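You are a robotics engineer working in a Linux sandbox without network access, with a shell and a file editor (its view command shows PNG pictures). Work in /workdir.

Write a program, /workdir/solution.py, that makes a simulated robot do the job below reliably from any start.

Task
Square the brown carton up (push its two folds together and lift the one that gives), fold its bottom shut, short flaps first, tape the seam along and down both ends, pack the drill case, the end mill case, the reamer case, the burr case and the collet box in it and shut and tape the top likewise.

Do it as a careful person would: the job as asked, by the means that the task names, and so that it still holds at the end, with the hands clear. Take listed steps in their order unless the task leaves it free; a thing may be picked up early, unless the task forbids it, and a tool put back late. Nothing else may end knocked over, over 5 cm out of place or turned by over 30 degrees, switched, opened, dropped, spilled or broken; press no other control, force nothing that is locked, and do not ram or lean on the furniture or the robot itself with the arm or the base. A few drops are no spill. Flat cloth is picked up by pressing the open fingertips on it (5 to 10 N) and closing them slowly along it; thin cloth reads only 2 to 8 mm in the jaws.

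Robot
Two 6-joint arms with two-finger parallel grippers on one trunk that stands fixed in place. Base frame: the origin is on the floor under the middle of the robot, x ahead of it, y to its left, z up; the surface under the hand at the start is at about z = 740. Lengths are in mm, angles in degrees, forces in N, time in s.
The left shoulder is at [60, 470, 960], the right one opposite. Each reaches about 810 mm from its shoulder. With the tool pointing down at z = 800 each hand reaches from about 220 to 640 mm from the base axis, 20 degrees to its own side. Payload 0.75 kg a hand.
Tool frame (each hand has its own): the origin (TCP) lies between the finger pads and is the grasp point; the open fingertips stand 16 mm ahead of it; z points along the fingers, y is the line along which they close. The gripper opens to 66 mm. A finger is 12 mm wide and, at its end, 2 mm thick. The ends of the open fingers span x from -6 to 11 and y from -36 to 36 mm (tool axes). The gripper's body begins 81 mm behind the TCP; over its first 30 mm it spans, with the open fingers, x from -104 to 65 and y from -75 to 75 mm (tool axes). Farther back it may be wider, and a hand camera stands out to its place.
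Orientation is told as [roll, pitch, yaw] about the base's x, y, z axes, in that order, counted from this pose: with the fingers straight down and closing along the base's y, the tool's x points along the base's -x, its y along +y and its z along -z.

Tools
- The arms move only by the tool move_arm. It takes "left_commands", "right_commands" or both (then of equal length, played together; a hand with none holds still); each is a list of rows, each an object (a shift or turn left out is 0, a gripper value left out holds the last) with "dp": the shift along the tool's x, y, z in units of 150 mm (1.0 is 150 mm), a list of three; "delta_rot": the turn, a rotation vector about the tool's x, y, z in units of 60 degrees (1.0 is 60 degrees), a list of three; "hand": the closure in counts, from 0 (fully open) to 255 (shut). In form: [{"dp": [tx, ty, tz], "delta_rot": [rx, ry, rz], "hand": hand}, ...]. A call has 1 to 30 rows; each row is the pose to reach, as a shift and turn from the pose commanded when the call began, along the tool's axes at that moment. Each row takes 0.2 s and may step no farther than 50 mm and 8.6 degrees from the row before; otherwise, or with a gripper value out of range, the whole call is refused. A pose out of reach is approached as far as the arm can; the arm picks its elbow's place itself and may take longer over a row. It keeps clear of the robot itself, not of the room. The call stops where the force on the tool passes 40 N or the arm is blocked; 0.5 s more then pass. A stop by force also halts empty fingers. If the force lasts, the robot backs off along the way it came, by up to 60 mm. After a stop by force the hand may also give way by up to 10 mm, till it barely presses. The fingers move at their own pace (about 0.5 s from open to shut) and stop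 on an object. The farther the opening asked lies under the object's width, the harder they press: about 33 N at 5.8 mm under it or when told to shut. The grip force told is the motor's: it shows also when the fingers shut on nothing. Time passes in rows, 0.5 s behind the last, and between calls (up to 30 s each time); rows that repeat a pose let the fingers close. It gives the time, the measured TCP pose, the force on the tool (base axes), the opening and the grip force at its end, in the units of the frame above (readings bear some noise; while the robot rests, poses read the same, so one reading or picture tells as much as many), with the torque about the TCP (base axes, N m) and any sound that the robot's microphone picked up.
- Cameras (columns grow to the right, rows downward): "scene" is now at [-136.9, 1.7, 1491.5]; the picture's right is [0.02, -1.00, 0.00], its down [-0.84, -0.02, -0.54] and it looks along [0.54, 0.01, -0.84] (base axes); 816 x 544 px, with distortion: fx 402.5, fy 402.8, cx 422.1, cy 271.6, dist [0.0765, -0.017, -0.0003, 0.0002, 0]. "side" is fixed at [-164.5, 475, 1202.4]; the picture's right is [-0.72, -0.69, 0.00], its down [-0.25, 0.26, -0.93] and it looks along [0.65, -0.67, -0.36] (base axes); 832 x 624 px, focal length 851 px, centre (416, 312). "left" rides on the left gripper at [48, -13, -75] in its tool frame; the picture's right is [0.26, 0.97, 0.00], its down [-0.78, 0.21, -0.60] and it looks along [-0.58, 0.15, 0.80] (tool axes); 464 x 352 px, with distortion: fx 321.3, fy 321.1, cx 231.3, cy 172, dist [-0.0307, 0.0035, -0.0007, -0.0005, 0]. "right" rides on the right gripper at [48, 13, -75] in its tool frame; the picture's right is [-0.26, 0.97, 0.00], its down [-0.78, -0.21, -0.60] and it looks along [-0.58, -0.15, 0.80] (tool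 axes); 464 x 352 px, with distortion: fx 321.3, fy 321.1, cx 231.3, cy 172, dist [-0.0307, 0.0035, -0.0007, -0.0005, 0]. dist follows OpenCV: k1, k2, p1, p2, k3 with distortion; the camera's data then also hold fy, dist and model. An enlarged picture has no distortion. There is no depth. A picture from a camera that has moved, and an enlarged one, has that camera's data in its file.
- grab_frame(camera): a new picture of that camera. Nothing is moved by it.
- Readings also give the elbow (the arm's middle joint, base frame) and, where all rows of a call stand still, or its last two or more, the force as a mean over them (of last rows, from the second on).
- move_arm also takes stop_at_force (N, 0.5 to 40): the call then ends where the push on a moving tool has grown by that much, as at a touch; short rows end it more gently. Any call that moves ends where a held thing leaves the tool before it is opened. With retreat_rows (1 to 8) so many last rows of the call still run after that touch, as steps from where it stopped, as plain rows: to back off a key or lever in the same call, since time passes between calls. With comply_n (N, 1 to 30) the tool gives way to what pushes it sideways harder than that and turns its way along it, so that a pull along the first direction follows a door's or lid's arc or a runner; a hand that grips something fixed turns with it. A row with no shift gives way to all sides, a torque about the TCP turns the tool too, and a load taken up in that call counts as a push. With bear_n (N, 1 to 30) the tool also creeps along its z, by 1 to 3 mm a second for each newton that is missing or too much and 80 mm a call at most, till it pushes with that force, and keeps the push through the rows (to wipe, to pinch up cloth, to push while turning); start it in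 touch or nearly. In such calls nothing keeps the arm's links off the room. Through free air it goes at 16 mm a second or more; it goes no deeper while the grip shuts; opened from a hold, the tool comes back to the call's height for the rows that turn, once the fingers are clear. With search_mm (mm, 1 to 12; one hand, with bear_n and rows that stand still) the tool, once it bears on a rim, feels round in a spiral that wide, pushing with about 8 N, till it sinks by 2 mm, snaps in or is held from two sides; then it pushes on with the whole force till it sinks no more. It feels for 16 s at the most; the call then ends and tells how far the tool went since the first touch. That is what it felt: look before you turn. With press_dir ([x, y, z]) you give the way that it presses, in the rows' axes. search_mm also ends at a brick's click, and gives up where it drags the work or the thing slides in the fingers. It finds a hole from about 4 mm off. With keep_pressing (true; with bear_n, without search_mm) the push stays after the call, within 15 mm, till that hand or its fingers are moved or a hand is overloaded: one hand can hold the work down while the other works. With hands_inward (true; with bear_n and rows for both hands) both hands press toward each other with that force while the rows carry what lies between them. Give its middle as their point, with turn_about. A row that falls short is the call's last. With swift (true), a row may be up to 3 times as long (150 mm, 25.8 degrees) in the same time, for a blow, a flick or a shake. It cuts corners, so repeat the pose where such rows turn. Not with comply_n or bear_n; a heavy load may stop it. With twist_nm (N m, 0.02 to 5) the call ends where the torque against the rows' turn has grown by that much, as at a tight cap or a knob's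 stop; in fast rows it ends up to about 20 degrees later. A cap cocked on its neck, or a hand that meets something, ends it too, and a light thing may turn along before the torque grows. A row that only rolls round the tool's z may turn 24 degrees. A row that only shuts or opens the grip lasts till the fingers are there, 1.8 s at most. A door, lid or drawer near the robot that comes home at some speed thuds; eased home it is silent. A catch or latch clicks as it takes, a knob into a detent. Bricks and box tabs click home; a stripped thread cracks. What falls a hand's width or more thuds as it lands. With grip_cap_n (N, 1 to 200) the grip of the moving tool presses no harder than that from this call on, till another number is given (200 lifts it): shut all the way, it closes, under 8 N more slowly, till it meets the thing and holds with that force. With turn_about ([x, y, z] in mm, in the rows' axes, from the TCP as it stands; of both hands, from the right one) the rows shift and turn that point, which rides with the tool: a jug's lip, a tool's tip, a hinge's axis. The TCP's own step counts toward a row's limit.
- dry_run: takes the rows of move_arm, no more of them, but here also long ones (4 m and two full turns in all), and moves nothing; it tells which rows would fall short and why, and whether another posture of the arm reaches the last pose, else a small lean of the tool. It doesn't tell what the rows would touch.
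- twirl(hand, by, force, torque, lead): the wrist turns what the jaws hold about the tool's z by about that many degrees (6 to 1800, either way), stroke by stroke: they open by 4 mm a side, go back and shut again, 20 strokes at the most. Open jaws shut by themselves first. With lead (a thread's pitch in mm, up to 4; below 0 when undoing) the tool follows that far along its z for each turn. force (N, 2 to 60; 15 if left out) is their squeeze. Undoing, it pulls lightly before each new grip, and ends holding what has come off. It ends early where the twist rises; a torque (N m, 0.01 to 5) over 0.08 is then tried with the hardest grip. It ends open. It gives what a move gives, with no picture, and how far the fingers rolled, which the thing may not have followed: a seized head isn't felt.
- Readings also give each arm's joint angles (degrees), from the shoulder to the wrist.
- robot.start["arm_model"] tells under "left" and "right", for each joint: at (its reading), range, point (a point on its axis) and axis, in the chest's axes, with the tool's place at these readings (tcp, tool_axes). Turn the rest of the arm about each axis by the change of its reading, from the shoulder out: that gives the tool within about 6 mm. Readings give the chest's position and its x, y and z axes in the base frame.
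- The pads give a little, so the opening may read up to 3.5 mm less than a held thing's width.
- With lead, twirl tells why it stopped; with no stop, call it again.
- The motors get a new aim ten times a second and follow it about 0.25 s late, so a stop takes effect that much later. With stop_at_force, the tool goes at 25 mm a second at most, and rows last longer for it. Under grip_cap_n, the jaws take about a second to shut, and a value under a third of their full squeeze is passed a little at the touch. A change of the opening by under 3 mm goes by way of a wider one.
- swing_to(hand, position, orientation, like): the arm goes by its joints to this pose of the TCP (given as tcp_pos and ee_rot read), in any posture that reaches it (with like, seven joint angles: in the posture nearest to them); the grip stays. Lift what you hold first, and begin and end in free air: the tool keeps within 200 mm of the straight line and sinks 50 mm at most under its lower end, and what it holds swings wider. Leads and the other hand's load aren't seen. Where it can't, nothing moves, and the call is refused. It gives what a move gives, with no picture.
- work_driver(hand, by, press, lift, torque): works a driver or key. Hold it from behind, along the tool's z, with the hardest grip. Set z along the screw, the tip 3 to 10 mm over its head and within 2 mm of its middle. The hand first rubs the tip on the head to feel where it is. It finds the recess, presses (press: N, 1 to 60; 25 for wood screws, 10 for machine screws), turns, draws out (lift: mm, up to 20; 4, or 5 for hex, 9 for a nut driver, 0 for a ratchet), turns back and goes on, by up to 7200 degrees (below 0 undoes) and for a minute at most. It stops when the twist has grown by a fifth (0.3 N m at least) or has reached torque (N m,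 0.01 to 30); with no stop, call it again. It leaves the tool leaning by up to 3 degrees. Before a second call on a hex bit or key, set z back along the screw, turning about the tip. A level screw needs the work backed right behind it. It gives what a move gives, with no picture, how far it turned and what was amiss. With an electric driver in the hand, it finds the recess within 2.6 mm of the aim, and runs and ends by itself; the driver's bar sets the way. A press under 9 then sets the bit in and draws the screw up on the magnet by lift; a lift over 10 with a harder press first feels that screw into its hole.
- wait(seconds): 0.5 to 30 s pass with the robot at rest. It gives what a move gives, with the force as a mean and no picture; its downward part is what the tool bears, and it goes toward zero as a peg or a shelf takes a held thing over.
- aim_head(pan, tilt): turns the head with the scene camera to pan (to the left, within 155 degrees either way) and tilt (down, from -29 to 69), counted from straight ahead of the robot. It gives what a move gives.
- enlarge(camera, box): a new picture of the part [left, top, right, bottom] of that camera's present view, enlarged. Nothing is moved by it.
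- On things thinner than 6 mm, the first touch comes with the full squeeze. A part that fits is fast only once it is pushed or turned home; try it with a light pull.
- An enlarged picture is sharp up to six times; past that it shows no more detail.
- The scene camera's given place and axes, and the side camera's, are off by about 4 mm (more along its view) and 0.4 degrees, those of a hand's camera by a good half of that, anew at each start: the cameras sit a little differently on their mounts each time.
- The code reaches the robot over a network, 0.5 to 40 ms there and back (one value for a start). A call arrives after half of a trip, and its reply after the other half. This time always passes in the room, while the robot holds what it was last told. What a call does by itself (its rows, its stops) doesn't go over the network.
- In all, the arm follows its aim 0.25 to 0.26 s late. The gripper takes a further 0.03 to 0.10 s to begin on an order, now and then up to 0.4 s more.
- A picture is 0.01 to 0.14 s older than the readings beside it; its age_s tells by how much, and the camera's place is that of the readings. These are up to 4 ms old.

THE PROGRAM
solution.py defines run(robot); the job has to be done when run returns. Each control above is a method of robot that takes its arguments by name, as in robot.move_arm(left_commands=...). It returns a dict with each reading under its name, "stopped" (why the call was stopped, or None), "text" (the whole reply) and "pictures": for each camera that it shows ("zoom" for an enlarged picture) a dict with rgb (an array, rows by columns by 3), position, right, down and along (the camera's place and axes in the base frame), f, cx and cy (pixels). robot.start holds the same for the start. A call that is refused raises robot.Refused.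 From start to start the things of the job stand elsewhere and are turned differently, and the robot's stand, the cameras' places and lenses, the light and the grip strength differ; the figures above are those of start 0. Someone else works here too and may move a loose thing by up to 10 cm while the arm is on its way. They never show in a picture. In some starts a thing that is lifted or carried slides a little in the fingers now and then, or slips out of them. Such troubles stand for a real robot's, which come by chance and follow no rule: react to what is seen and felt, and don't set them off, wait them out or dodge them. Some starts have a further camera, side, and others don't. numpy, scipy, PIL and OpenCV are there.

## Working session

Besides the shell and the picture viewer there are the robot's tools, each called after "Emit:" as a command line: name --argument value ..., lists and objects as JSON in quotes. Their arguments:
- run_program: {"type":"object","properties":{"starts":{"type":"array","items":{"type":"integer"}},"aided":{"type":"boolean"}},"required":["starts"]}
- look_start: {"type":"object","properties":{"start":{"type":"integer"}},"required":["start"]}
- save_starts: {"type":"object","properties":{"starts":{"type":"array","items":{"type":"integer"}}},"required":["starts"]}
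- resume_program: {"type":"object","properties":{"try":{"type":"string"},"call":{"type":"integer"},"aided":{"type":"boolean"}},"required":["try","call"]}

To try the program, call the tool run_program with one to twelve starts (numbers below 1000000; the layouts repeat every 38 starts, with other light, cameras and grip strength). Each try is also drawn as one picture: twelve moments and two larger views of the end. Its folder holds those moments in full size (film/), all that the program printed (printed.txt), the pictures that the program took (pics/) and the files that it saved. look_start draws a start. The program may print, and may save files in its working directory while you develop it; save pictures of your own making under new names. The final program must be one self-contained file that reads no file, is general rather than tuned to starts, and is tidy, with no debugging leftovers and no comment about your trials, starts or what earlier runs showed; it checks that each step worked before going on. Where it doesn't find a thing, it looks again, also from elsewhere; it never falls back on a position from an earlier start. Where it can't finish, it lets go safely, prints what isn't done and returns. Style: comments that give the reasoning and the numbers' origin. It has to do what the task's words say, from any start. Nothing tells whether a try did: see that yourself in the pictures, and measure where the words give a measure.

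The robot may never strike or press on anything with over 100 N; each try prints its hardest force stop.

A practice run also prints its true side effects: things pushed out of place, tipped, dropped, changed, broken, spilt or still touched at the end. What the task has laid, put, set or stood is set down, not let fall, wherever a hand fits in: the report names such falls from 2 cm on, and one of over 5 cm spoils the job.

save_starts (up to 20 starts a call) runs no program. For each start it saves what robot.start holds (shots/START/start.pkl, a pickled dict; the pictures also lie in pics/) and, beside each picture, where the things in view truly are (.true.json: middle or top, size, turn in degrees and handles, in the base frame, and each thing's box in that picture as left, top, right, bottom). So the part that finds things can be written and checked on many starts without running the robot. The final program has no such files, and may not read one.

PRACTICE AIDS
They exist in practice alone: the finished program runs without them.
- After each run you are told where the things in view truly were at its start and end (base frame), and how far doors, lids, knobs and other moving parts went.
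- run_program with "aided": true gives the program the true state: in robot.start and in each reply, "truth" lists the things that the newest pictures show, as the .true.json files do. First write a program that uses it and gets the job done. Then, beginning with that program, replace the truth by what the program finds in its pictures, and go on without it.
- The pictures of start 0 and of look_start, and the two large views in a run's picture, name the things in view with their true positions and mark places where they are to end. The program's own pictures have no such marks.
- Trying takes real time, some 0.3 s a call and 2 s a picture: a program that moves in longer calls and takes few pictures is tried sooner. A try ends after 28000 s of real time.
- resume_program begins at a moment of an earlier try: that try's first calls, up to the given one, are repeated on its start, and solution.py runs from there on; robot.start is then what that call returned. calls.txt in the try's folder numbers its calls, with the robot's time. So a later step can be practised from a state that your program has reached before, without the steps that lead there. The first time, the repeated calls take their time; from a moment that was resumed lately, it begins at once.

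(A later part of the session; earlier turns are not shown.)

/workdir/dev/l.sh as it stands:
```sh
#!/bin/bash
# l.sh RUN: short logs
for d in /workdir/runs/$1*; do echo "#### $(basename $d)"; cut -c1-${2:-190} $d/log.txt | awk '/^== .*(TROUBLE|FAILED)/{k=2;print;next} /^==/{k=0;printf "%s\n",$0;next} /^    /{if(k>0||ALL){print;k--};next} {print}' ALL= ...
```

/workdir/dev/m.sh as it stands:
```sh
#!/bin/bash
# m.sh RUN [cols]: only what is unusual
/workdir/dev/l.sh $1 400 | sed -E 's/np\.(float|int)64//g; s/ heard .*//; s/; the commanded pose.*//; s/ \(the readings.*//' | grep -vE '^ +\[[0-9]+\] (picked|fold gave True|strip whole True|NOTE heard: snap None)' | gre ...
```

```bash
cd /workdir/dev; ./m.sh 112 220; ls ../runs/112_start140
```

```text
#### 112_start127
== [113] 1 make room t=231 cpu=17
  [177] NOTE  stopped in row 2 (right hand): the held thing left the tool
  [185] fold_short_flaps [338.0, -157.0, 864.0] -42.0 90 bbf=-1.4 fbf=-0.5 ftf=0.5 rbf=107.9 rw=87.3 m18
  [210] fold_long_flaps [355.0, -158.0, 864.0] -35.0 90 bbf=90.7 bw=90.6 fbf=90.7 ftf=-0.7 lbf=97.2 ltf=0 lw=89.4 rbf=96.5 rw=89.4 m12
  [223] grip [-56.1 -17.5  -3.4] 45
== [284] 4 fold and tape its bottom t=562 cpu=34
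  [435] centred; off 0.6 [407.0, 2.0, 794.0] 0
  [472] fold_short_flaps [449.0, -42.0, 790.0] -40.0 90 btf=-74.7 bw=90.7 rtf=90.1 rw=89.3 m18
[478] btf=-68.6 ftf=-73.2 ltf=88.1 rtf=90 box [ 4.4 -4.9] 1 tips [  29. -135.  -28.] [ -7. 136. -20.] lag [-2.  3. 10.] [ 1. -4.  2.] F 0.0 0.0
[480] btf=-62.8 ftf=-70.1 ltf=88.1 rtf=90 box [ 4.4 -4.8] 1 tips [  26. -136.  -17.] [ -7. 134. -12.] lag [-0.  3.  5.] [ 1. -1. -0.] F 4.0 4.0
[482] btf=-60.3 ftf=-70.1 ltf=88.1 rtf=90 box [ 4.3 -4.8] 1 tips [  25. -135.   -3.] [ -6. 134.  -2.] lag [1. 1. 1.] [ 0. -0. -0.] F 5.3 3.8
[484] btf=-58.2 ftf=-64.3 ltf=88.1 rtf=90 box [ 4.3 -4.8] 1 tips [  24. -133.    7.] [ -6. 135.   8.] lag [2. 0. 1.] [-0. -1. -0.] F 5.5 3.7
[486] btf=-52.3 ftf=-54.6 ltf=88.1 rtf=90 box [ 4.3 -4.8] 1 tips [  24. -127.   19.] [ -6. 131.  19.] lag [ 1. -4. -1.] [ 0.  0. -1.] F 5.7 3.7
[488] btf=-45.8 ftf=-47.1 ltf=88.1 rtf=90 box [ 4.3 -4.8] 1 tips [  26. -122.   26.] [ -6. 127.  28.] lag [ 0. -5.  1.] [ 0.  1. -1.] F 5.2 3.4
[490] btf=-39.2 ftf=-38.5 ltf=88.1 rtf=90 box [ 4.3 -4.8] 1 tips [  26. -117.   34.] [ -6. 121.  35.] lag [-0. -5.  2.] [1. 1. 0.] F 4.8 3.1
[492] btf=-32.5 ftf=-30.7 ltf=88.1 rtf=90 box [ 4.3 -4.8] 1 tips [  26. -109.   40.] [ -6. 115.  43.] lag [-1. -5.  3.] [ 1. -0.  0.] F 4.4 3.0
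[494] btf=-25 ftf=-24.2 ltf=88.1 rtf=89.9 box [ 4.3 -4.8] 1 tips [  27. -106.   42.] [ -6. 107.  49.] lag [-1. -1.  7.] [ 0. -0.  0.] F 4.1 3.2
[496] btf=-16.8 ftf=-10.3 ltf=88.1 rtf=89.9 box [ 4.3 -4.8] 1 tips [ 27. -95.  46.] [-6. 98. 52.] lag [-1. -3.  8.] [ 0. -0.  1.] F 4.5 3.3
[498] btf=-8.8 ftf=4.1 ltf=88.1 rtf=89.9 box [ 4.3 -4.8] 1 tips [ 28. -83.  49.] [-6. 88. 57.] lag [-2. -5.  8.] [ 0. -0.  0.] F 4.5 3.6
[500] btf=1.3 ftf=13.9 ltf=88.1 rtf=89.9 box [ 4.3 -4.8] 1 tips [ 28. -75.  50.] [-6. 79. 57.] lag [-2. -4.  8.] [ 0. -1.  1.] F 4.0 3.8
[502] btf=12 ftf=21.6 ltf=88.1 rtf=89.9 box [ 4.3 -4.8] 1 tips [ 26. -67.  52.] [-5. 69. 56.] lag [-1. -1.  5.] [-1. -1.  1.] F 3.6 4.1
[504] btf=21.9 ftf=29.1 ltf=88.1 rtf=89.9 box [ 4.4 -4.9] 1 tips [ 26. -58.  55.] [-4. 60. 54.] lag [-0. -0. -0.] [-2. -2.  1.] F 3.3 4.3
[506] btf=33.1 ftf=37.5 ltf=88.1 rtf=89.9 box [ 4.4 -4.9] 1 tips [ 26. -51.  49.] [-5. 50. 49.] lag [-0.  2.  2.] [-1. -1.  2.] F 3.2 4.7
[508] btf=44.1 ftf=45 ltf=88.1 rtf=89.9 box [ 4.4 -4.9] 1 tips [ 24. -46.  45.] [-4. 41. 43.] lag [ 1.  4. -0.] [-3. -0.  1.] F 3.4 4.7
[510] btf=53.7 ftf=55.7 ltf=88.1 rtf=89.9 box [ 4.4 -4.9] 1 tips [ 25. -39.  36.] [-4. 36. 36.] lag [ 1.  2. -0.] [-5. -1.  1.] F 4.2 3.9
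[512] btf=63.4 ftf=67.7 ltf=88.5 rtf=89.9 box [ 4.4 -4.9] 1 tips [ 26. -33.  27.] [-4. 30. 30.] lag [0. 1. 1.] [-7.  0. -1.] F 4.6 3.1
[514] btf=73.2 ftf=76.5 ltf=89 rtf=89.9 box [ 4.4 -4.9] 1 tips [ 26. -30.  20.] [-4. 28. 21.] lag [-0. -0. -1.] [-8. -0. -1.] F 4.5 2.6
[516] btf=82.9 ftf=87.1 ltf=89.5 rtf=89.9 box [ 4.4 -4.9] 1 tips [ 27. -29.  10.] [-6. 25. 13.] lag [-1. -0.  1.] [-8.  1. -2.] F 4.7 2.4
[518] btf=90.3 ftf=90.3 ltf=90 rtf=90 box [ 4.4 -4.9] 1 tips [ 27. -29.   6.] [-7. 24.  6.] lag [-1. -1. -4.] [-9.  2. -4.] F 4.4 3.0
[520] btf=90.3 ftf=90.3 ltf=90 rtf=90 box [ 4.4 -4.9] 1 tips [ 27. -24.   8.] [-7. 24.  6.] lag [-1. -6. -7.] [-8.  2. -4.] F 8.7 3.0
[522] btf=90.3 ftf=90.3 ltf=90 rtf=90 box [ 4.4 -4.8] 1 tips [ 27. -23.   8.] [-17.  67.  78.] lag [-1. -6. -7.] [ 1. -0.  4.] F 8.7 0.0
  [525] fold_long_flaps [450.0, -38.0, 790.0] -39.0 90 bbf=90 btf=90.3 bw=90.7 fbf=90 ftf=90.3 lbf=89.7 ltf=90 lw=89.3 rtf=90 m18
  [538] grip [-55.4 -17.5  -4.1] 47
  [542] NOTE heard: rip, snap, rip None
  [582] NOTE heard: rip, snap, rip None
== [603] 12 fold and tape its top t=1142 cpu=76
#### 112_start136
== [94] 1 make room t=198 cpu=16
  [176] fold_short_flaps [338.0, -161.0, 864.0] -41.0 90 fbf=-0.2 ftf=-0.1 rbf=103.6 rw=87.4 m21
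  [197] fold_long_flaps [349.0, -166.0, 864.0] -33.0 90 bbf=90.4 bw=91.4 fbf=90.5 ftf=-0.4 lbf=93.5 ltf=0 lw=88.6 rbf=93.2 rw=88.6 m15
  [210] grip [-58.6 -17.5  -3.7] 55
== [271] 4 fold and tape its bottom t=564 cpu=33
  at pack:1945 > f:101 > pick:1848 > check_held:1856
Trying to pack the collet box: the collet box is not squarely in the jaws (0.0 mm).
== [414] TROUBLE t=807 cpu=56
    [428.0, 3.0, 790.0] -88.0 90 fbf=90.2 ftf=-71.8 lbf=89.9 ltf=0 lw=88.6
    true [351.2  -1.9 790. ] yaw -87.7 up [ 0. -0.  1.] th 88.6 | seen [352.6  -3.6  91.8   1.3 838.   -1.5   0.6 -68.6 -73.5]
  [451] centred; off 0.1 [396.0, 0.0, 793.0] 0
  [488] fold_short_flaps [448.0, -47.0, 790.0] -40.0 90 btf=-68.9 bw=91.5 rtf=90 rw=88.5 m18
[494] btf=-62.4 ftf=-72 ltf=88.1 rtf=89.9 box [-2.3 -4. ] 1 tips [  29. -133.  -26.] [ -4. 134. -15.] lag [-3.  1. 12.] [-1. -1.  1.] F 0.0 0.0
[496] btf=-57 ftf=-70.3 ltf=88.1 rtf=89.9 box [-2.2 -4. ] 1 tips [  23. -135.   -3.] [ -5. 133.   2.] lag [2. 1. 1.] [-1.  1. -4.] F 4.0 4.0
[498] btf=-56.9 ftf=-65.4 ltf=88.1 rtf=89.9 box [-2.2 -4. ] 1 tips [  23. -134.    6.] [ -4. 134.   8.] lag [2. 1. 2.] [-1. -1.  1.] F 4.3 2.4
[500] btf=-50.1 ftf=-56.3 ltf=88.1 rtf=89.9 box [-2.2 -4. ] 1 tips [  22. -128.   16.] [ -7. 130.  19.] lag [ 3. -3.  1.] [ 1.  2. -1.] F 4.9 2.7
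[502] btf=-43.9 ftf=-47 ltf=88.1 rtf=89.9 box [-2.2 -4. ] 1 tips [  24. -123.   26.] [ -6. 125.  28.] lag [ 1. -4.  1.] [ 1.  2. -1.] F 5.0 2.0
[504] btf=-37.8 ftf=-37.1 ltf=88.1 rtf=89.9 box [-2.2 -4. ] 1 tips [  25. -115.   34.] [ -7. 120.  36.] lag [ 1. -7.  2.] [ 1.  1. -1.] F 4.8 1.3
[506] btf=-31.7 ftf=-31.1 ltf=88.1 rtf=89.9 box [-2.2 -4. ] 1 tips [  26. -110.   38.] [ -6. 115.  43.] lag [-0. -5.  5.] [ 1. -0.  0.] F 4.2 1.0
[508] btf=-23.9 ftf=-23.3 ltf=88.1 rtf=89.9 box [-2.2 -4. ] 1 tips [  25. -104.   41.] [ -6. 107.  48.] lag [ 0. -3.  8.] [ 1. -0.  1.] F 4.1 1.2
[510] btf=-16.4 ftf=-8.8 ltf=88.1 rtf=89.9 box [-2.2 -4. ] 1 tips [ 25. -94.  45.] [-6. 98. 53.] lag [ 1. -4.  9.] [ 1. -0.  1.] F 4.4 1.6
[512] btf=-8.2 ftf=1.5 ltf=88.1 rtf=89.9 box [-2.2 -4. ] 1 tips [ 26. -85.  48.] [-6. 88. 59.] lag [-0. -3.  9.] [ 0. -0. -2.] F 4.2 2.0
[514] btf=2.6 ftf=12.3 ltf=88.1 rtf=89.9 box [-2.2 -4. ] 1 tips [ 27. -76.  50.] [-5. 77. 59.] lag [-1. -3.  9.] [-1.  1. -1.] F 4.0 1.9
[516] btf=12.9 ftf=20.4 ltf=88.1 rtf=89.9 box [-2.2 -4. ] 1 tips [ 25. -68.  53.] [-5. 66. 59.] lag [ 1. -1.  4.] [-0.  2. -2.] F 3.6 1.5
[518] btf=21.5 ftf=28.5 ltf=88.1 rtf=89.9 box [-2.2 -4. ] 1 tips [ 25. -58.  54.] [-5. 58. 56.] lag [ 0. -1.  1.] [ 0.  0. -1.] F 3.4 1.0
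[520] btf=30.3 ftf=37 ltf=88.1 rtf=89.9 box [-2.2 -4. ] 1 tips [ 24. -51.  49.] [-6. 49. 53.] lag [1. 2. 2.] [ 0. -1. -2.] F 3.2 1.1
[522] btf=39.7 ftf=45.3 ltf=88.1 rtf=89.9 box [-2.2 -4. ] 1 tips [ 23. -45.  43.] [-6. 41. 47.] lag [2. 3. 1.] [-1. -0. -3.] F 3.2 1.8
[524] btf=49.9 ftf=54.2 ltf=88.3 rtf=89.9 box [-2.2 -4. ] 1 tips [ 24. -39.  36.] [-5. 34. 40.] lag [2. 3. 0.] [-3.  1. -3.] F 3.4 2.5
[526] btf=60 ftf=65.2 ltf=88.7 rtf=89.9 box [-2.2 -4. ] 1 tips [ 25. -34.  27.] [-5. 28. 31.] lag [1. 2. 1.] [-5.  2. -3.] F 3.8 2.6
[528] btf=68.3 ftf=74.3 ltf=89.1 rtf=89.9 box [-2.2 -4. ] 1 tips [ 25. -31.  18.] [-5. 24. 25.] lag [0. 1. 1.] [-6.  3. -5.] F 3.8 2.3
[530] btf=77.1 ftf=84.2 ltf=89.5 rtf=89.9 box [-2.2 -4. ] 1 tips [ 25. -28.  10.] [-7. 22. 16.] lag [ 0. -1.  0.] [-6.  4. -5.] F 3.5 3.3
[532] btf=86.5 ftf=90.3 ltf=90 rtf=90 box [-2.2 -4. ] 1 tips [ 25. -29.   4.] [-9. 23.  7.] lag [ 0. -1. -2.] [-6.  3. -5.] F 3.3 5.0
[534] btf=90.3 ftf=90.3 ltf=90 rtf=90 box [-2.3 -4. ] 1 tips [ 26. -23.   6.] [-10.  25.   3.] lag [-1. -6. -4.] [-6.  1. -1.] F 6.9 5.0
[536] btf=90.3 ftf=90.3 ltf=90 rtf=90 box [-2.3 -4. ] 1 tips [ 27. -23.   6.] [-14.  63.  82.] lag [-1. -7. -4.] [-1.  3.  0.] F 6.9 0.0
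  [539] fold_long_flaps [449.0, -45.0, 790.0] -40.0 90 bbf=90 btf=90.3 bw=91.5 fbf=90 ftf=90.3 lbf=89.7 ltf=90 lw=88.5 rtf=90 m18
  [552] grip [-58.8 -17.5  -4.4] 54
  [556] NOTE heard: rip, snap, rip None
  [596] NOTE heard: rip, snap, rip None
== [616] 12 fold and tape its top t=1195 cpu=81
#### 112_start137
== [150] 1 make room t=302 cpu=20
  [233] NOTE  stopped in row 2 (right hand): the held thing left the tool
  [241] fold_short_flaps [343.0, -160.0, 864.0] -43.0 90 fbf=-0.3 ftf=-0.2 rbf=105.6 rtf=-0 rw=87.3 m21
  [266] fold_long_flaps [356.0, -164.0, 864.0] -35.0 90 bbf=90.5 bw=90.9 fbf=90.5 ftf=-0.3 lbf=93.8 ltf=0 lw=89.1 rbf=93.9 rw=89.1 m19
  [280] grip [-60.8 -17.5  -2.3] 49
== [339] 4 fold and tape its bottom t=685 cpu=39
  [493] centred; off 2.5 [403.0, 4.0, 794.0] 0
  [531] fold_short_flaps [453.0, -46.0, 790.0] -40.0 90 btf=-73.2 bw=91.1 rtf=89.9 rw=88.9 m18
[537] btf=-68.9 ftf=-69.6 ltf=88.1 rtf=89.9 box [-4.  -9.9] 1 tips [  33. -129.  -28.] [ -7. 136. -17.] lag [-5. -3. 12.] [ 0. -3.  1.] F 0.0 0.0
[539] btf=-62 ftf=-67.2 ltf=88.1 rtf=89.9 box [-4.  -9.8] 1 tips [  27. -133.   -5.] [ -6. 134.  -2.] lag [-0. -1.  3.] [-1. -0. -0.] F 4.0 4.0
[541] btf=-60.5 ftf=-59.8 ltf=88.1 rtf=89.9 box [-4.  -9.8] 1 tips [  26. -130.    8.] [ -6. 135.   9.] lag [ 0. -3.  1.] [-1. -1. -1.] F 4.9 3.8
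[543] btf=-53.7 ftf=-49.5 ltf=88.1 rtf=89.9 box [-4.  -9.8] 1 tips [  27. -123.   18.] [ -6. 131.  19.] lag [-1. -8. -0.] [ 0.  1. -1.] F 5.0 3.5
[545] btf=-48.4 ftf=-45 ltf=88.1 rtf=89.9 box [-4.  -9.8] 1 tips [  28. -122.   23.] [ -7. 128.  28.] lag [-1. -5.  4.] [ 0. -0. -0.] F 4.3 2.9
[547] btf=-41.7 ftf=-35.6 ltf=88.1 rtf=89.9 box [-4.  -9.8] 1 tips [  28. -114.   32.] [ -6. 122.  36.] lag [-1. -7.  3.] [ 0. -0.  0.] F 4.4 2.8
[549] btf=-34 ftf=-30.2 ltf=88.1 rtf=89.9 box [-4.  -9.8] 1 tips [  29. -111.   35.] [ -7. 114.  43.] lag [-2. -4.  8.] [1. 0. 0.] F 4.1 2.9
[551] btf=-26.7 ftf=-17.3 ltf=88.1 rtf=89.9 box [-3.7 -9.6] 1 tips [  29. -102.   40.] [ -7. 107.  48.] lag [-2. -5. 10.] [ 1. -0.  1.] F 4.5 2.9
[553] btf=-18.3 ftf=-2.7 ltf=88.1 rtf=89.9 box [-3.7 -9.6] 1 tips [ 30. -91.  45.] [-7. 98. 53.] lag [-3. -7.  9.] [ 1. -0.  1.] F 4.7 3.2
[555] btf=-9.3 ftf=9.4 ltf=88.1 rtf=89.9 box [-3.9 -9.4] 1 tips [ 29. -81.  48.] [-8. 87. 58.] lag [-3. -7.  9.] [ 1.  1. -1.] F 4.3 3.5
[557] btf=-1 ftf=16.3 ltf=88.1 rtf=89.9 box [-3.9 -9.4] 1 tips [ 29. -75.  48.] [-8. 78. 59.] lag [-2. -4. 10.] [ 1. -0. -1.] F 3.5 2.9
[559] btf=8.9 ftf=25.1 ltf=88.1 rtf=89.9 box [-3.9 -9.4] 1 tips [ 29. -65.  52.] [-8. 68. 59.] lag [-2. -3.  6.] [ 1. -0. -1.] F 3.1 3.0
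[561] btf=18.2 ftf=29.9 ltf=88.1 rtf=89.9 box [-3.9 -9.4] 1 tips [ 27. -59.  54.] [-7. 59. 56.] lag [-1.  0.  1.] [ 0. -1. -1.] F 2.5 3.4
[563] btf=29.6 ftf=38.6 ltf=88.1 rtf=89.9 box [-3.9 -9.4] 1 tips [ 28. -51.  49.] [-6. 50. 51.] lag [-2.  2.  3.] [-0. -1. -0.] F 2.6 4.2
[565] btf=40.1 ftf=46.9 ltf=88.1 rtf=89.9 box [-3.9 -9.4] 1 tips [ 27. -44.  43.] [-7. 40. 47.] lag [-0.  2.  1.] [-2.  1. -2.] F 2.7 4.7
[567] btf=49.8 ftf=56.2 ltf=88.1 rtf=89.9 box [-3.9 -9.4] 1 tips [ 26. -38.  36.] [-6. 35. 39.] lag [ 0.  2. -0.] [-4. -0. -2.] F 2.9 4.8
[569] btf=60.6 ftf=65.6 ltf=88.6 rtf=89.9 box [-3.9 -9.4] 1 tips [ 27. -33.  28.] [-6. 30. 30.] lag [-1.  1. -0.] [-5.  0. -2.] F 3.3 4.8
[571] btf=70.5 ftf=74.7 ltf=89 rtf=89.9 box [-3.9 -9.4] 1 tips [ 27. -30.  20.] [-7. 27. 23.] lag [-1.  0. -1.] [-6.  1. -3.] F 3.6 4.6
[573] btf=81.2 ftf=85.4 ltf=89.5 rtf=89.9 box [-3.9 -9.4] 1 tips [ 29. -28.   8.] [-8. 26. 13.] lag [-2. -2.  2.] [-6. -0. -2.] F 3.8 5.0
[575] btf=90.3 ftf=90.3 ltf=90 rtf=90 box [-3.9 -9.4] 1 tips [ 28. -28.   4.] [-9. 26.  5.] lag [-2. -2. -2.] [-8.  1. -3.] F 3.0 5.6
[577] btf=90.3 ftf=90.3 ltf=90 rtf=90 box [-4.  -9.4] 1 tips [ 29. -21.   6.] [-9. 26.  5.] lag [-3. -8. -4.] [-8.  1. -3.] F 6.6 5.6
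[579] btf=90.3 ftf=90.3 ltf=90 rtf=90 box [-4.  -9.4] 1 tips [ 30. -22.   5.] [-19.  67.  81.] lag [-4. -8. -3.] [ 3. -1.  1.] F 6.6 0.0
  [582] fold_long_flaps [455.0, -41.0, 790.0] -39.0 90 bbf=90 btf=90.3 bw=91.1 fbf=90 ftf=90.3 lbf=89.7 ltf=90 lw=88.9 rtf=90 m18
  [596] grip [-60.7 -17.5  -3.8] 51
  [600] NOTE heard: rip, snap, rip None
  [640] NOTE heard: rip, snap, rip None
== [661] 12 fold and tape its top t=1288 cpu=82
#### 112_start138
== [113] 1 make room t=235 cpu=17
  [177] NOTE  stopped in row 2 (right hand): the held thing left the tool
  [185] fold_short_flaps [336.0, -172.0, 864.0] -41.0 90 fbf=1.1 ftf=0.4 lbf=108.4 rbf=108.4 rtf=0 rw=87.3 m21
  [212] fold_long_flaps [347.0, -176.0, 864.0] -35.0 90 bbf=91.3 bw=90.1 fbf=91.3 ftf=-0.3 lbf=105 ltf=0 lw=89.9 rbf=105 rw=89.9 m14
  [226] grip [-55.2 -17.5  -3.9] 53
== [288] 4 fold and tape its bottom t=580 cpu=34
  [438] centred; off -0.7 [399.0, -6.0, 794.0] 0
  [475] fold_short_flaps [444.0, -54.0, 790.0] -40.0 90 btf=-70.2 bw=90.2 rtf=89.9 rw=89.8 m18
[481] btf=-67.1 ftf=-75.9 ltf=88.1 rtf=89.9 box [2.6 3.7] 0 tips [  26. -134.  -24.] [ -8. 136. -18.] lag [-1.  1. 12.] [ 3. -3.  6.] F 0.0 0.0
[483] btf=-60 ftf=-73.2 ltf=88.1 rtf=89.9 box [2.5 3.8] 0 tips [  22. -134.   -4.] [ -7. 133.  -5.] lag [3. 1. 2.] [2. 1. 3.] F 4.0 4.0
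[485] btf=-54.6 ftf=-65.7 ltf=88.1 rtf=89.9 box [2.5 3.8] 0 tips [  21. -133.    8.] [ -7. 131.   8.] lag [ 3. -0. -0.] [3. 3. 0.] F 4.7 5.6
[487] btf=-49.3 ftf=-57.6 ltf=88.1 rtf=89.9 box [2.5 3.8] 0 tips [  22. -128.   18.] [ -7. 127.  19.] lag [ 3. -3. -0.] [ 2.  4. -0.] F 4.6 5.6
[489] btf=-43.2 ftf=-50.8 ltf=88.1 rtf=89.9 box [2.5 3.8] 0 tips [  22. -124.   25.] [ -7. 123.  28.] lag [ 3. -3.  2.] [ 2.  4. -1.] F 4.3 4.8
[491] btf=-36.8 ftf=-41.7 ltf=88.1 rtf=89.9 box [2.5 3.8] 0 tips [  21. -118.   33.] [ -7. 118.  34.] lag [ 3. -3.  2.] [2. 4. 2.] F 4.5 3.7
[493] btf=-30.2 ftf=-31.7 ltf=88.1 rtf=89.9 box [2.5 3.8] 0 tips [  21. -110.   39.] [ -6. 112.  41.] lag [ 3. -5.  4.] [2. 3. 2.] F 4.3 3.4
[495] btf=-23 ftf=-25.6 ltf=88.1 rtf=89.9 box [2.5 3.8] 0 tips [  23. -104.   42.] [ -6. 104.  47.] lag [ 2. -2.  7.] [1. 2. 2.] F 4.0 3.0
[497] btf=-15.3 ftf=-14.1 ltf=88.1 rtf=89.9 box [2.5 3.8] 0 tips [ 23. -96.  46.] [-6. 95. 51.] lag [ 2. -2.  8.] [2. 3. 3.] F 4.2 2.6
[499] btf=-8.5 ftf=2 ltf=88.1 rtf=89.9 box [2.5 3.8] 0 tips [ 23. -85.  48.] [-6. 87. 54.] lag [ 2. -3.  8.] [1. 1. 2.] F 4.4 2.1
[501] btf=3.5 ftf=15.7 ltf=88.1 rtf=89.9 box [2.5 3.8] 0 tips [ 23. -74.  50.] [-6. 76. 55.] lag [ 2. -4.  8.] [1. 2. 3.] F 4.2 2.0
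[503] btf=13.8 ftf=22 ltf=88.1 rtf=89.9 box [2.5 3.8] 0 tips [ 23. -68.  52.] [-6. 67. 54.] lag [ 2. -0.  5.] [1. 1. 3.] F 3.5 1.4
[505] btf=23.4 ftf=31.3 ltf=88.1 rtf=89.9 box [2.6 3.8] 0 tips [ 21. -57.  56.] [-5. 59. 52.] lag [ 3. -1. -0.] [ 1. -1.  4.] F 3.3 1.0
[507] btf=33.8 ftf=40 ltf=88.1 rtf=89.9 box [2.6 3.8] 0 tips [ 22. -50.  51.] [-5. 50. 48.] lag [3. 1. 0.] [ 1. -1.  4.] F 3.0 1.0
[509] btf=45.1 ftf=47.9 ltf=88.1 rtf=89.9 box [2.6 3.8] 0 tips [ 20. -45.  46.] [-5. 42. 41.] lag [ 4.  3. -1.] [-1. -1.  3.] F 3.0 1.0
[511] btf=55.4 ftf=59.3 ltf=88.1 rtf=89.9 box [2.6 3.8] 0 tips [ 20. -39.  37.] [-6. 36. 34.] lag [ 5.  2. -0.] [-2. -1.  3.] F 3.4 1.0
[513] btf=66.8 ftf=70.6 ltf=88.5 rtf=89.9 box [2.6 3.7] 0 tips [ 20. -33.  27.] [-5. 30. 26.] lag [4. 1. 0.] [-4.  0.  3.] F 3.5 1.0
[515] btf=75.6 ftf=78.1 ltf=89 rtf=89.9 box [2.6 3.7] 0 tips [ 20. -31.  21.] [-6. 27. 19.] lag [ 4.  1. -2.] [-5.  0.  1.] F 3.2 1.0
[517] btf=86.5 ftf=89.1 ltf=89.6 rtf=89.9 box [2.6 3.7] 0 tips [ 21. -30.  11.] [-6. 25. 10.] lag [ 3.  1. -1.] [-6.  1.  1.] F 3.6 1.0
[519] btf=90.3 ftf=90.3 ltf=90.3 rtf=90.4 box [2.6 3.7] 0 tips [ 20. -30.  10.] [-9. 22.  7.] lag [ 4. -0. -8.] [-5.  3. -5.] F 3.6 1.0
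[521] btf=90.5 ftf=90.5 ltf=92.3 rtf=92.4 box [2.6 3.8] 0 tips [ 20. -29.  10.] [-9. 23.  6.] lag [ 4. -1. -8.] [-6.  3. -4.] F 5.9 3.2
[523] btf=90.6 ftf=90.6 ltf=93.9 rtf=94 box [2.5 3.9] 0 tips [ 20. -29.   9.] [-9. 23.  6.] lag [ 4. -1. -7.] [-5.  3. -4.] F 8.1 5.1
[525] btf=90.6 ftf=90.6 ltf=94.9 rtf=94.9 box [2.4 4.1] 0 tips [ 21. -23.  12.] [-9. 23.  6.] lag [  3.  -6. -10.] [-6.  3. -4.] F 13.1 5.1
[527] btf=90.6 ftf=90.6 ltf=94.9 rtf=94.9 box [2.5 3.8] 0 tips [ 22. -23.  11.] [-16.  66.  79.] lag [ 3. -6. -9.] [ 2. -0.  3.] F 13.1 0.0
  [530] fold_long_flaps [446.0, -49.0, 790.0] -39.0 90 bbf=90 btf=90.6 bw=90.2 fbf=90 ftf=90.6 lbf=89.7 ltf=94.9 lw=89.8 rtf=94.9 m18
  [544] grip [-54.5 -17.5  -7.5] 51
  [548] NOTE heard: rip, snap, rip None
  [590] NOTE heard: rip, snap, rip None
== [611] 12 fold and tape its top t=1172 cpu=77
#### 112_start139
== [136] 1 make room t=280 cpu=19
  [220] NOTE  stopped in row 2 (right hand): the held thing left the tool
  [228] fold_short_flaps [332.0, -161.0, 864.0] -42.0 90 bbf=-0.5 fbf=-0.1 ftf=0.2 rbf=106 rtf=0 rw=87.3 m19
  [252] fold_long_flaps [345.0, -163.0, 864.0] -33.0 90 bbf=90.4 bw=92.2 fbf=90.2 ftf=0 lbf=94.8 ltf=0 lw=87.8 rbf=94.6 rw=87.8 m15
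  [266] grip [-54.9 -17.5  -7.7] 52
== [324] 4 fold and tape its bottom t=662 cpu=39
  [476] centred; off -1.1 [397.0, -6.0, 793.0] 0
  [514] fold_short_flaps [444.0, -42.0, 790.0] -41.0 90 btf=-70.4 bw=92.3 rtf=89.9 rw=87.7 m18
[520] btf=-63.6 ftf=-69.2 ltf=88.1 rtf=89.9 box [ 1.2 -3.7] 1 tips [  31. -133.  -27.] [ -8. 134. -15.] lag [-4. -0. 13.] [ 1. -1.  1.] F 0.0 0.0
[522] btf=-58.9 ftf=-68.8 ltf=88.1 rtf=89.9 box [ 1.1 -3.7] 1 tips [  27. -134.   -6.] [ -8. 133.  -2.] lag [-0. -0.  4.] [ 1.  1. -0.] F 4.0 4.0
[524] btf=-55.6 ftf=-60.3 ltf=88.1 rtf=89.9 box [ 1.1 -3.6] 1 tips [  26. -132.    6.] [ -8. 132.   9.] lag [ 1. -1.  2.] [ 1.  2. -1.] F 5.3 4.0
[526] btf=-50.1 ftf=-52.2 ltf=88.1 rtf=89.9 box [ 1.1 -3.6] 1 tips [  26. -127.   17.] [ -9. 128.  19.] lag [ 1. -4.  1.] [ 2.  3. -1.] F 5.6 3.6
[528] btf=-44.5 ftf=-43.7 ltf=88.1 rtf=89.9 box [ 1.1 -3.6] 1 tips [  27. -121.   25.] [ -8. 125.  28.] lag [-1. -6.  2.] [ 1.  2. -1.] F 5.5 2.8
[530] btf=-38.5 ftf=-34.9 ltf=88.1 rtf=89.9 box [ 1.  -3.5] 1 tips [  28. -114.   32.] [ -9. 120.  36.] lag [-1. -8.  4.] [ 2.  2. -0.] F 5.2 1.9
[532] btf=-31.5 ftf=-30 ltf=88.1 rtf=89.9 box [ 1.  -3.5] 1 tips [  29. -111.   35.] [ -9. 114.  42.] lag [-2. -4.  8.] [2. 1. 1.] F 4.9 1.5
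[534] btf=-24.1 ftf=-15.7 ltf=88.1 rtf=89.9 box [ 1.  -3.5] 1 tips [  30. -101.   40.] [ -9. 106.  48.] lag [-2. -6.  9.] [2. 1. 1.] F 5.3 1.4
[536] btf=-15.6 ftf=-0.9 ltf=88.1 rtf=89.9 box [ 1.  -3.5] 1 tips [ 30. -91.  45.] [-10.  96.  53.] lag [-3. -7.  9.] [3. 2. 1.] F 5.3 1.3
[538] btf=-8.3 ftf=10.3 ltf=88.1 rtf=89.9 box [ 1.  -3.5] 1 tips [ 30. -82.  47.] [-10.  87.  56.] lag [-3. -7. 10.] [3. 1. 1.] F 4.8 1.0
[540] btf=1.8 ftf=18 ltf=88.1 rtf=89.9 box [ 1.  -3.5] 1 tips [ 30. -74.  48.] [-9. 77. 57.] lag [-3. -4. 10.] [2. 1. 1.] F 4.2 1.0
[542] btf=11.6 ftf=25.3 ltf=88.1 rtf=89.9 box [ 1.  -3.5] 1 tips [ 29. -67.  51.] [-10.  68.  57.] lag [-2. -2.  6.] [ 3. -0.  1.] F 3.6 1.0
[544] btf=21.8 ftf=32.1 ltf=88.2 rtf=89.9 box [ 1.  -3.5] 1 tips [ 29. -58.  52.] [-9. 58. 54.] lag [-2. -0.  3.] [ 2. -0.  1.] F 3.2 1.3
[546] btf=31.9 ftf=39.5 ltf=88.4 rtf=89.9 box [ 1.  -3.5] 1 tips [ 29. -51.  48.] [-10.  49.  50.] lag [-2.  2.  3.] [ 3. -0.  1.] F 3.0 1.6
[548] btf=41.4 ftf=48.1 ltf=88.6 rtf=89.9 box [ 1.1 -3.6] 1 tips [ 28. -46.  42.] [-9. 41. 45.] lag [-1.  4.  3.] [ 1.  0. -0.] F 3.1 1.7
[550] btf=51.3 ftf=58.7 ltf=88.9 rtf=89.9 box [ 1.  -3.5] 1 tips [ 28. -39.  33.] [-9. 34. 39.] lag [-1.  3.  3.] [-1.  1. -1.] F 3.5 1.8
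[552] btf=60.6 ftf=68 ltf=89.1 rtf=89.9 box [ 1.  -3.5] 1 tips [ 28. -34.  25.] [-10.  29.  31.] lag [-1.  1.  3.] [-2.  1. -2.] F 3.4 1.9
[554] btf=69.8 ftf=76.4 ltf=89.3 rtf=89.9 box [ 1.  -3.5] 1 tips [ 28. -31.  17.] [-10.  25.  23.] lag [-1.  1.  2.] [-3.  2. -3.] F 2.8 2.1
[556] btf=79.6 ftf=83.8 ltf=89.5 rtf=89.9 box [ 1.1 -3.6] 1 tips [ 28. -29.  10.] [-10.  22.  15.] lag [-1. -0.  0.] [-5.  4. -4.] F 2.3 2.5
[558] btf=89.9 ftf=90.3 ltf=90 rtf=90 box [ 1.  -3.5] 1 tips [ 27. -29.   5.] [-12.  24.   5.] lag [-1. -1. -3.] [-5.  2. -3.] F 2.3 3.6
[560] btf=90.3 ftf=90.3 ltf=90 rtf=90 box [ 1.  -3.3] 1 tips [ 29. -23.   6.] [-12.  24.   4.] lag [-3. -7. -4.] [-5.  2. -2.] F 6.0 3.6
[562] btf=90.3 ftf=90.3 ltf=90 rtf=90 box [ 1.  -3.5] 1 tips [ 29. -23.   6.] [-19.  65.  81.] lag [-3. -7. -4.] [2. 1. 1.] F 6.0 0.0
  [565] fold_long_flaps [446.0, -38.0, 790.0] -40.0 90 bbf=90 btf=90.3 bw=92.4 fbf=90 ftf=90.3 lbf=89.7 ltf=90 lw=87.6 rtf=90 m18
  [579] grip [-51.2 -17.5  -8.2] 52
  [583] NOTE heard: rip, snap, rip None
  [621] NOTE heard: rip, snap, rip None
== [642] 12 fold and tape its top t=1252 cpu=82
#### 112_start140
  at clear_table:1926 > improve:1913 > f:101 > pick:1848 > check_held:1856
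Trying to make room: the collet box is not squarely in the jaws (0.0 mm).
== [67] TROUBLE t=145 cpu=12
    [468.0, -145.0, 742.0] -90.0 0 bbf=0 bw=178 fbf=0 ftf=0 lbf=0 ltf=0 lw=2
    true [ 467.5 -220.2  746.4] yaw -90.3 up [ 1. -0.  0.] th 2.0 | seen [ 468.4 -216.   -88.9]
  at clear_table:1926 > improve:1914 > set_down:1877 > lower:1867
Trying to make room: the left hand is caught on something above its place.
== [109] TROUBLE t=220 cpu=21
    [468.0, -145.0, 742.0] -90.0 0 bbf=0 fbf=0 ftf=0 lbf=0 ltf=0 lw=2 rbf=-0
    true [ 467.5 -220.2  746.3] yaw -90.3 up [ 1. -0.  0.] th 2.0 | seen [ 468.4 -216.   -88.9]
Withdrawing: the left hand is caught on something above its place.
== [120] TROUBLE t=243 cpu=21
    [468.0, -145.0, 742.0] -90.0 0 bbf=0 fbf=0 ftf=0 lbf=0 ltf=0 lw=2 rbf=-0 rw=2
    true [ 467.5 -220.2  746.2] yaw -90.3 up [ 1. -0. -0.] th 2.0 | seen [ 468.4 -216.   -88.9]
Withdrawing: the left hand is caught on something above its place.
== [129] TROUBLE t=259 cpu=21
    [468.0, -145.0, 742.0] -90.0 0 bbf=0 fbf=0 ftf=0 lbf=0 ltf=0 lw=2 rbf=-0 rw=2
    true [ 467.5 -220.2  746.2] yaw -90.3 up [ 1. -0. -0.] th 2.0 | seen [ 468.4 -216.   -88.9]
== [130] FAILED t=259 cpu=21
    [468.0, -145.0, 742.0] -90.0 0 bbf=0 fbf=0 ftf=0 lbf=0 ltf=0 lw=2 rbf=-0 rw=2
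    true [ 467.5 -220.2  746.2] yaw -90.3 up [ 1. -0. -0.] th 2.0 | seen [ 468.4 -216.   -88.9]
#### 112_start141
  at clear_table:1926 > improve:1913 > f:101 > pick:1848 > check_held:1856
Trying to make room: the burr case is not squarely in the jaws (0.0 mm).
== [67] TROUBLE t=148 cpu=13
    [494.0, -141.0, 742.0] -129.0 0 btf=0 fbf=0 ftf=0 lbf=0 ltf=0 lw=2 rtf=-0
    true [ 446.1 -198.5  746.3] yaw -129.4 up [ 0.8 -0.6 -0. ] th 2.0 | seen [ 439.6 -202.2 -128.2]
  [118] NOTE left hand out of reach, approached as far as the arm can: row 8 (row 8: the arm would meet the robot's body; short by 5. None
  at clear_table:1926 > improve:1913 > f:101 > pick:1841 > move:381
Trying to make room: a pose was out of reach.
== [119] TROUBLE t=236 cpu=21
    [494.0, -141.0, 742.0] -129.0 0 bbf=0 bw=178 fbf=0 ftf=0 lbf=0 ltf=0 lw=2 rbf=-0 rw=2
    true [ 446.2 -198.6  746.3] yaw -129.2 up [ 0.8 -0.6  0. ] th 2.0 | seen [ 439.6 -202.2 -128.2]
  [136] NOTE left hand out of reach, approached as far as the arm can: row 7 (row 7: the arm would meet the robot's body; short by 4. None
  at clear_table:1926 > improve:1913 > f:101 > pick:1841 > move:381
Trying to make room: a pose was out of reach.
== [137] TROUBLE t=264 cpu=25
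    [494.0, -141.0, 742.0] -129.0 0 bbf=0 bw=178 fbf=0 ftf=0 lbf=0 ltf=0 lw=2 rbf=-0 rw=2
    true [ 446.2 -198.6  746.3] yaw -129.2 up [ 0.8 -0.6  0. ] th 2.0 | seen [ 439.6 -202.2 -128.2]
  [153] NOTE left hand out of reach, approached as far as the arm can: row 7 (row 7: the arm would meet the robot's body; short by 5. None
  at clear_table:1926 > improve:1913 > f:101 > pick:1841 > move:381
Trying to make room: a pose was out of reach.
== [154] TROUBLE t=290 cpu=30
    [494.0, -141.0, 742.0] -129.0 0 bbf=0 bw=178 fbf=0 ftf=0 lbf=0 ltf=0 lw=2 rbf=-0 rw=2
    true [ 446.2 -198.6  746.3] yaw -129.2 up [ 0.8 -0.6  0. ] th 2.0 | seen [ 439.6 -202.2 -128.2]
== [155] FAILED t=290 cpu=30
    [494.0, -141.0, 742.0] -129.0 0 bbf=0 bw=178 fbf=0 ftf=0 lbf=0 ltf=0 lw=2 rbf=-0 rw=2
    true [ 446.2 -198.6  746.3] yaw -129.2 up [ 0.8 -0.6  0. ] th 2.0 | seen [ 439.6 -202.2 -128.2]
#### 112_start142
  [122] NOTE  stopped in row 6 (left hand): the force on the tool passed its limit at 40 N
  at clear_table:1926 > improve:1913 > f:101 > pick:1850 > move:381
Trying to make room: stopped in row 6 (left hand): the force on the tool passed its limit at 40 N
== [123] TROUBLE t=253 cpu=21
    [401.0, -328.0, 742.0] -126.0 0 bbf=0 btf=0 bw=178 fbf=0 ftf=0 lbf=0 ltf=0 lw=2 rbf=-0
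    true [ 356.7 -388.1  746.3] yaw -126.4 up [ 0.8 -0.6  0. ] th 2.0 | seen [ 352.8 -391.3 -125.6]
== [182] 1 make room t=362 cpu=27
  [267] NOTE  stopped in row 1 (left hand): the held thing left the tool
  [275] fold_short_flaps [337.0, -160.0, 864.0] -41.0 90 fbf=0 ftf=0.2 rbf=105.3 rw=87.3 m21
  [300] fold_long_flaps [348.0, -164.0, 864.0] -35.0 90 bbf=90.5 bw=90.8 fbf=90.5 ftf=0.1 lbf=94.1 ltf=0 lw=89.2 rbf=94 rw=89.2 m19
  [314] grip [-57.9 -17.5  -2.9] 50
== [374] 4 fold and tape its bottom t=756 cpu=47
  [526] centred; off -0.0 [400.0, 3.0, 794.0] 0
  [564] fold_short_flaps [448.0, -44.0, 790.0] -40.0 90 btf=-72.1 bw=90.9 rtf=90 rw=89.1 m18
[570] btf=-68.3 ftf=-69 ltf=88.1 rtf=89.9 box [-0.1 -9.1] 1 tips [  26. -135.  -24.] [ -7. 135. -13.] lag [-1.  2. 12.] [ 2. -2.  1.] F 0.0 0.0
[572] btf=-61.5 ftf=-68.7 ltf=88.1 rtf=89.9 box [-0.1 -9.1] 1 tips [  22. -136.   -4.] [ -6. 132.  -2.] lag [3. 2. 2.] [ 1.  2. -0.] F 4.0 4.0
[574] btf=-57.3 ftf=-63 ltf=88.1 rtf=89.9 box [-0.1 -9.1] 1 tips [  22. -135.    6.] [ -6. 131.   9.] lag [3. 2. 2.] [ 1.  3. -0.] F 4.5 3.9
[576] btf=-51.9 ftf=-54.3 ltf=88.1 rtf=89.9 box [-0.1 -9.1] 1 tips [  22. -130.   16.] [ -7. 128.  20.] lag [ 3. -1.  2.] [ 2.  3. -2.] F 5.1 3.6
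[578] btf=-46.8 ftf=-45.4 ltf=88.1 rtf=89.9 box [-0.1 -9.1] 1 tips [  23. -123.   25.] [ -7. 124.  29.] lag [ 2. -4.  2.] [ 2.  3. -1.] F 5.3 2.3
[580] btf=-40.9 ftf=-35.7 ltf=88.1 rtf=89.9 box [-0.1 -9.1] 1 tips [  23. -115.   34.] [ -7. 120.  35.] lag [ 2. -6.  2.] [2. 2. 0.] F 5.2 1.2
[582] btf=-34.6 ftf=-30.3 ltf=88.1 rtf=89.9 box [-0.1 -9.1] 1 tips [  24. -112.   37.] [ -7. 114.  43.] lag [ 2. -3.  6.] [2. 1. 1.] F 4.7 1.0
[584] btf=-27.5 ftf=-16.5 ltf=88.1 rtf=89.9 box [-0.1 -9.1] 1 tips [  24. -102.   41.] [ -7. 107.  48.] lag [ 1. -5.  8.] [ 2. -0.  1.] F 5.0 1.0
[586] btf=-18.4 ftf=-2.9 ltf=88.1 rtf=89.9 box [-0.1 -9.1] 1 tips [ 25. -93.  45.] [-7. 97. 54.] lag [ 1. -5.  8.] [ 2.  1. -0.] F 5.0 1.5
[588] btf=-10.6 ftf=9.3 ltf=88.1 rtf=89.9 box [-0.1 -9.1] 1 tips [ 24. -83.  50.] [-7. 88. 58.] lag [ 1. -6.  7.] [ 2.  0. -1.] F 4.6 1.2
[590] btf=-0.5 ftf=17.9 ltf=88.1 rtf=89.9 box [-0.1 -9.1] 1 tips [ 24. -75.  50.] [-7. 77. 59.] lag [ 1. -3.  8.] [ 2.  1. -1.] F 4.0 1.1
[592] btf=8.4 ftf=24.2 ltf=88.1 rtf=89.9 box [-0.1 -9.1] 1 tips [ 25. -69.  50.] [-7. 68. 59.] lag [1. 1. 8.] [ 2.  0. -1.] F 3.5 1.0
[594] btf=18.2 ftf=32.6 ltf=88.1 rtf=89.9 box [-0.2 -9.1] 1 tips [ 24. -58.  54.] [-7. 58. 56.] lag [ 1. -1.  2.] [ 2. -0. -1.] F 3.4 1.2
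[596] btf=29.5 ftf=39.5 ltf=88.1 rtf=89.9 box [-0.2 -9.1] 1 tips [ 23. -51.  50.] [-7. 48. 52.] lag [2. 2. 1.] [ 2.  1. -1.] F 3.2 1.7
[598] btf=39.7 ftf=46.7 ltf=88.1 rtf=89.9 box [-0.2 -9.1] 1 tips [ 22. -46.  45.] [-7. 39. 47.] lag [ 3.  4. -1.] [ 0.  2. -2.] F 3.3 1.9
[600] btf=48.6 ftf=57.4 ltf=88.1 rtf=89.9 box [-0.2 -9.1] 1 tips [ 23. -39.  36.] [-6. 33. 40.] lag [2. 3. 0.] [-2.  2. -3.] F 3.9 1.8
[602] btf=57.9 ftf=68.4 ltf=88.6 rtf=89.9 box [-0.2 -9.1] 1 tips [ 23. -35.  25.] [-7. 27. 34.] lag [2. 2. 3.] [-3.  3. -5.] F 4.1 2.0
[604] btf=67.8 ftf=77.1 ltf=89.1 rtf=89.9 box [-0.2 -9.1] 1 tips [ 23. -31.  18.] [-7. 24. 25.] lag [2. 1. 1.] [-5.  4. -5.] F 3.5 2.8
[606] btf=78.6 ftf=84 ltf=89.4 rtf=89.9 box [-0.2 -9.1] 1 tips [ 23. -29.  11.] [-8. 21. 15.] lag [ 2.  0. -1.] [-5.  4. -4.] F 2.9 4.1
[608] btf=90.3 ftf=90.3 ltf=90 rtf=90 box [-0.2 -9.1] 1 tips [ 23. -28.   5.] [-9. 22.  5.] lag [ 2. -2. -3.] [-6.  4. -3.] F 3.2 5.3
[610] btf=90.3 ftf=90.3 ltf=90 rtf=90 box [-0.1 -9.1] 2 tips [ 24. -24.   6.] [-10.  22.   5.] lag [ 1. -6. -4.] [-5.  4. -3.] F 6.9 5.3
[612] btf=90.3 ftf=90.3 ltf=90 rtf=90 box [-0.1 -9.1] 1 tips [ 24. -24.   7.] [-17.  64.  82.] lag [ 1. -6. -5.] [2. 1. 0.] F 6.9 0.0
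  [615] fold_long_flaps [451.0, -38.0, 790.0] -39.0 90 bbf=90 btf=90.3 bw=90.9 fbf=90 ftf=90.3 lbf=89.7 ltf=90 lw=89.1 rtf=90 m18
  [629] grip [-56.1 -17.5  -0.4] 47
  [633] NOTE heard: rip, snap, rip None
  [673] NOTE heard: rip, snap, rip None
== [694] 12 fold and tape its top t=1350 cpu=91
calls.txt
ck0.pkl
film
film.png
log.txt
pics
pics.pkl
printed.txt
solution.py
```

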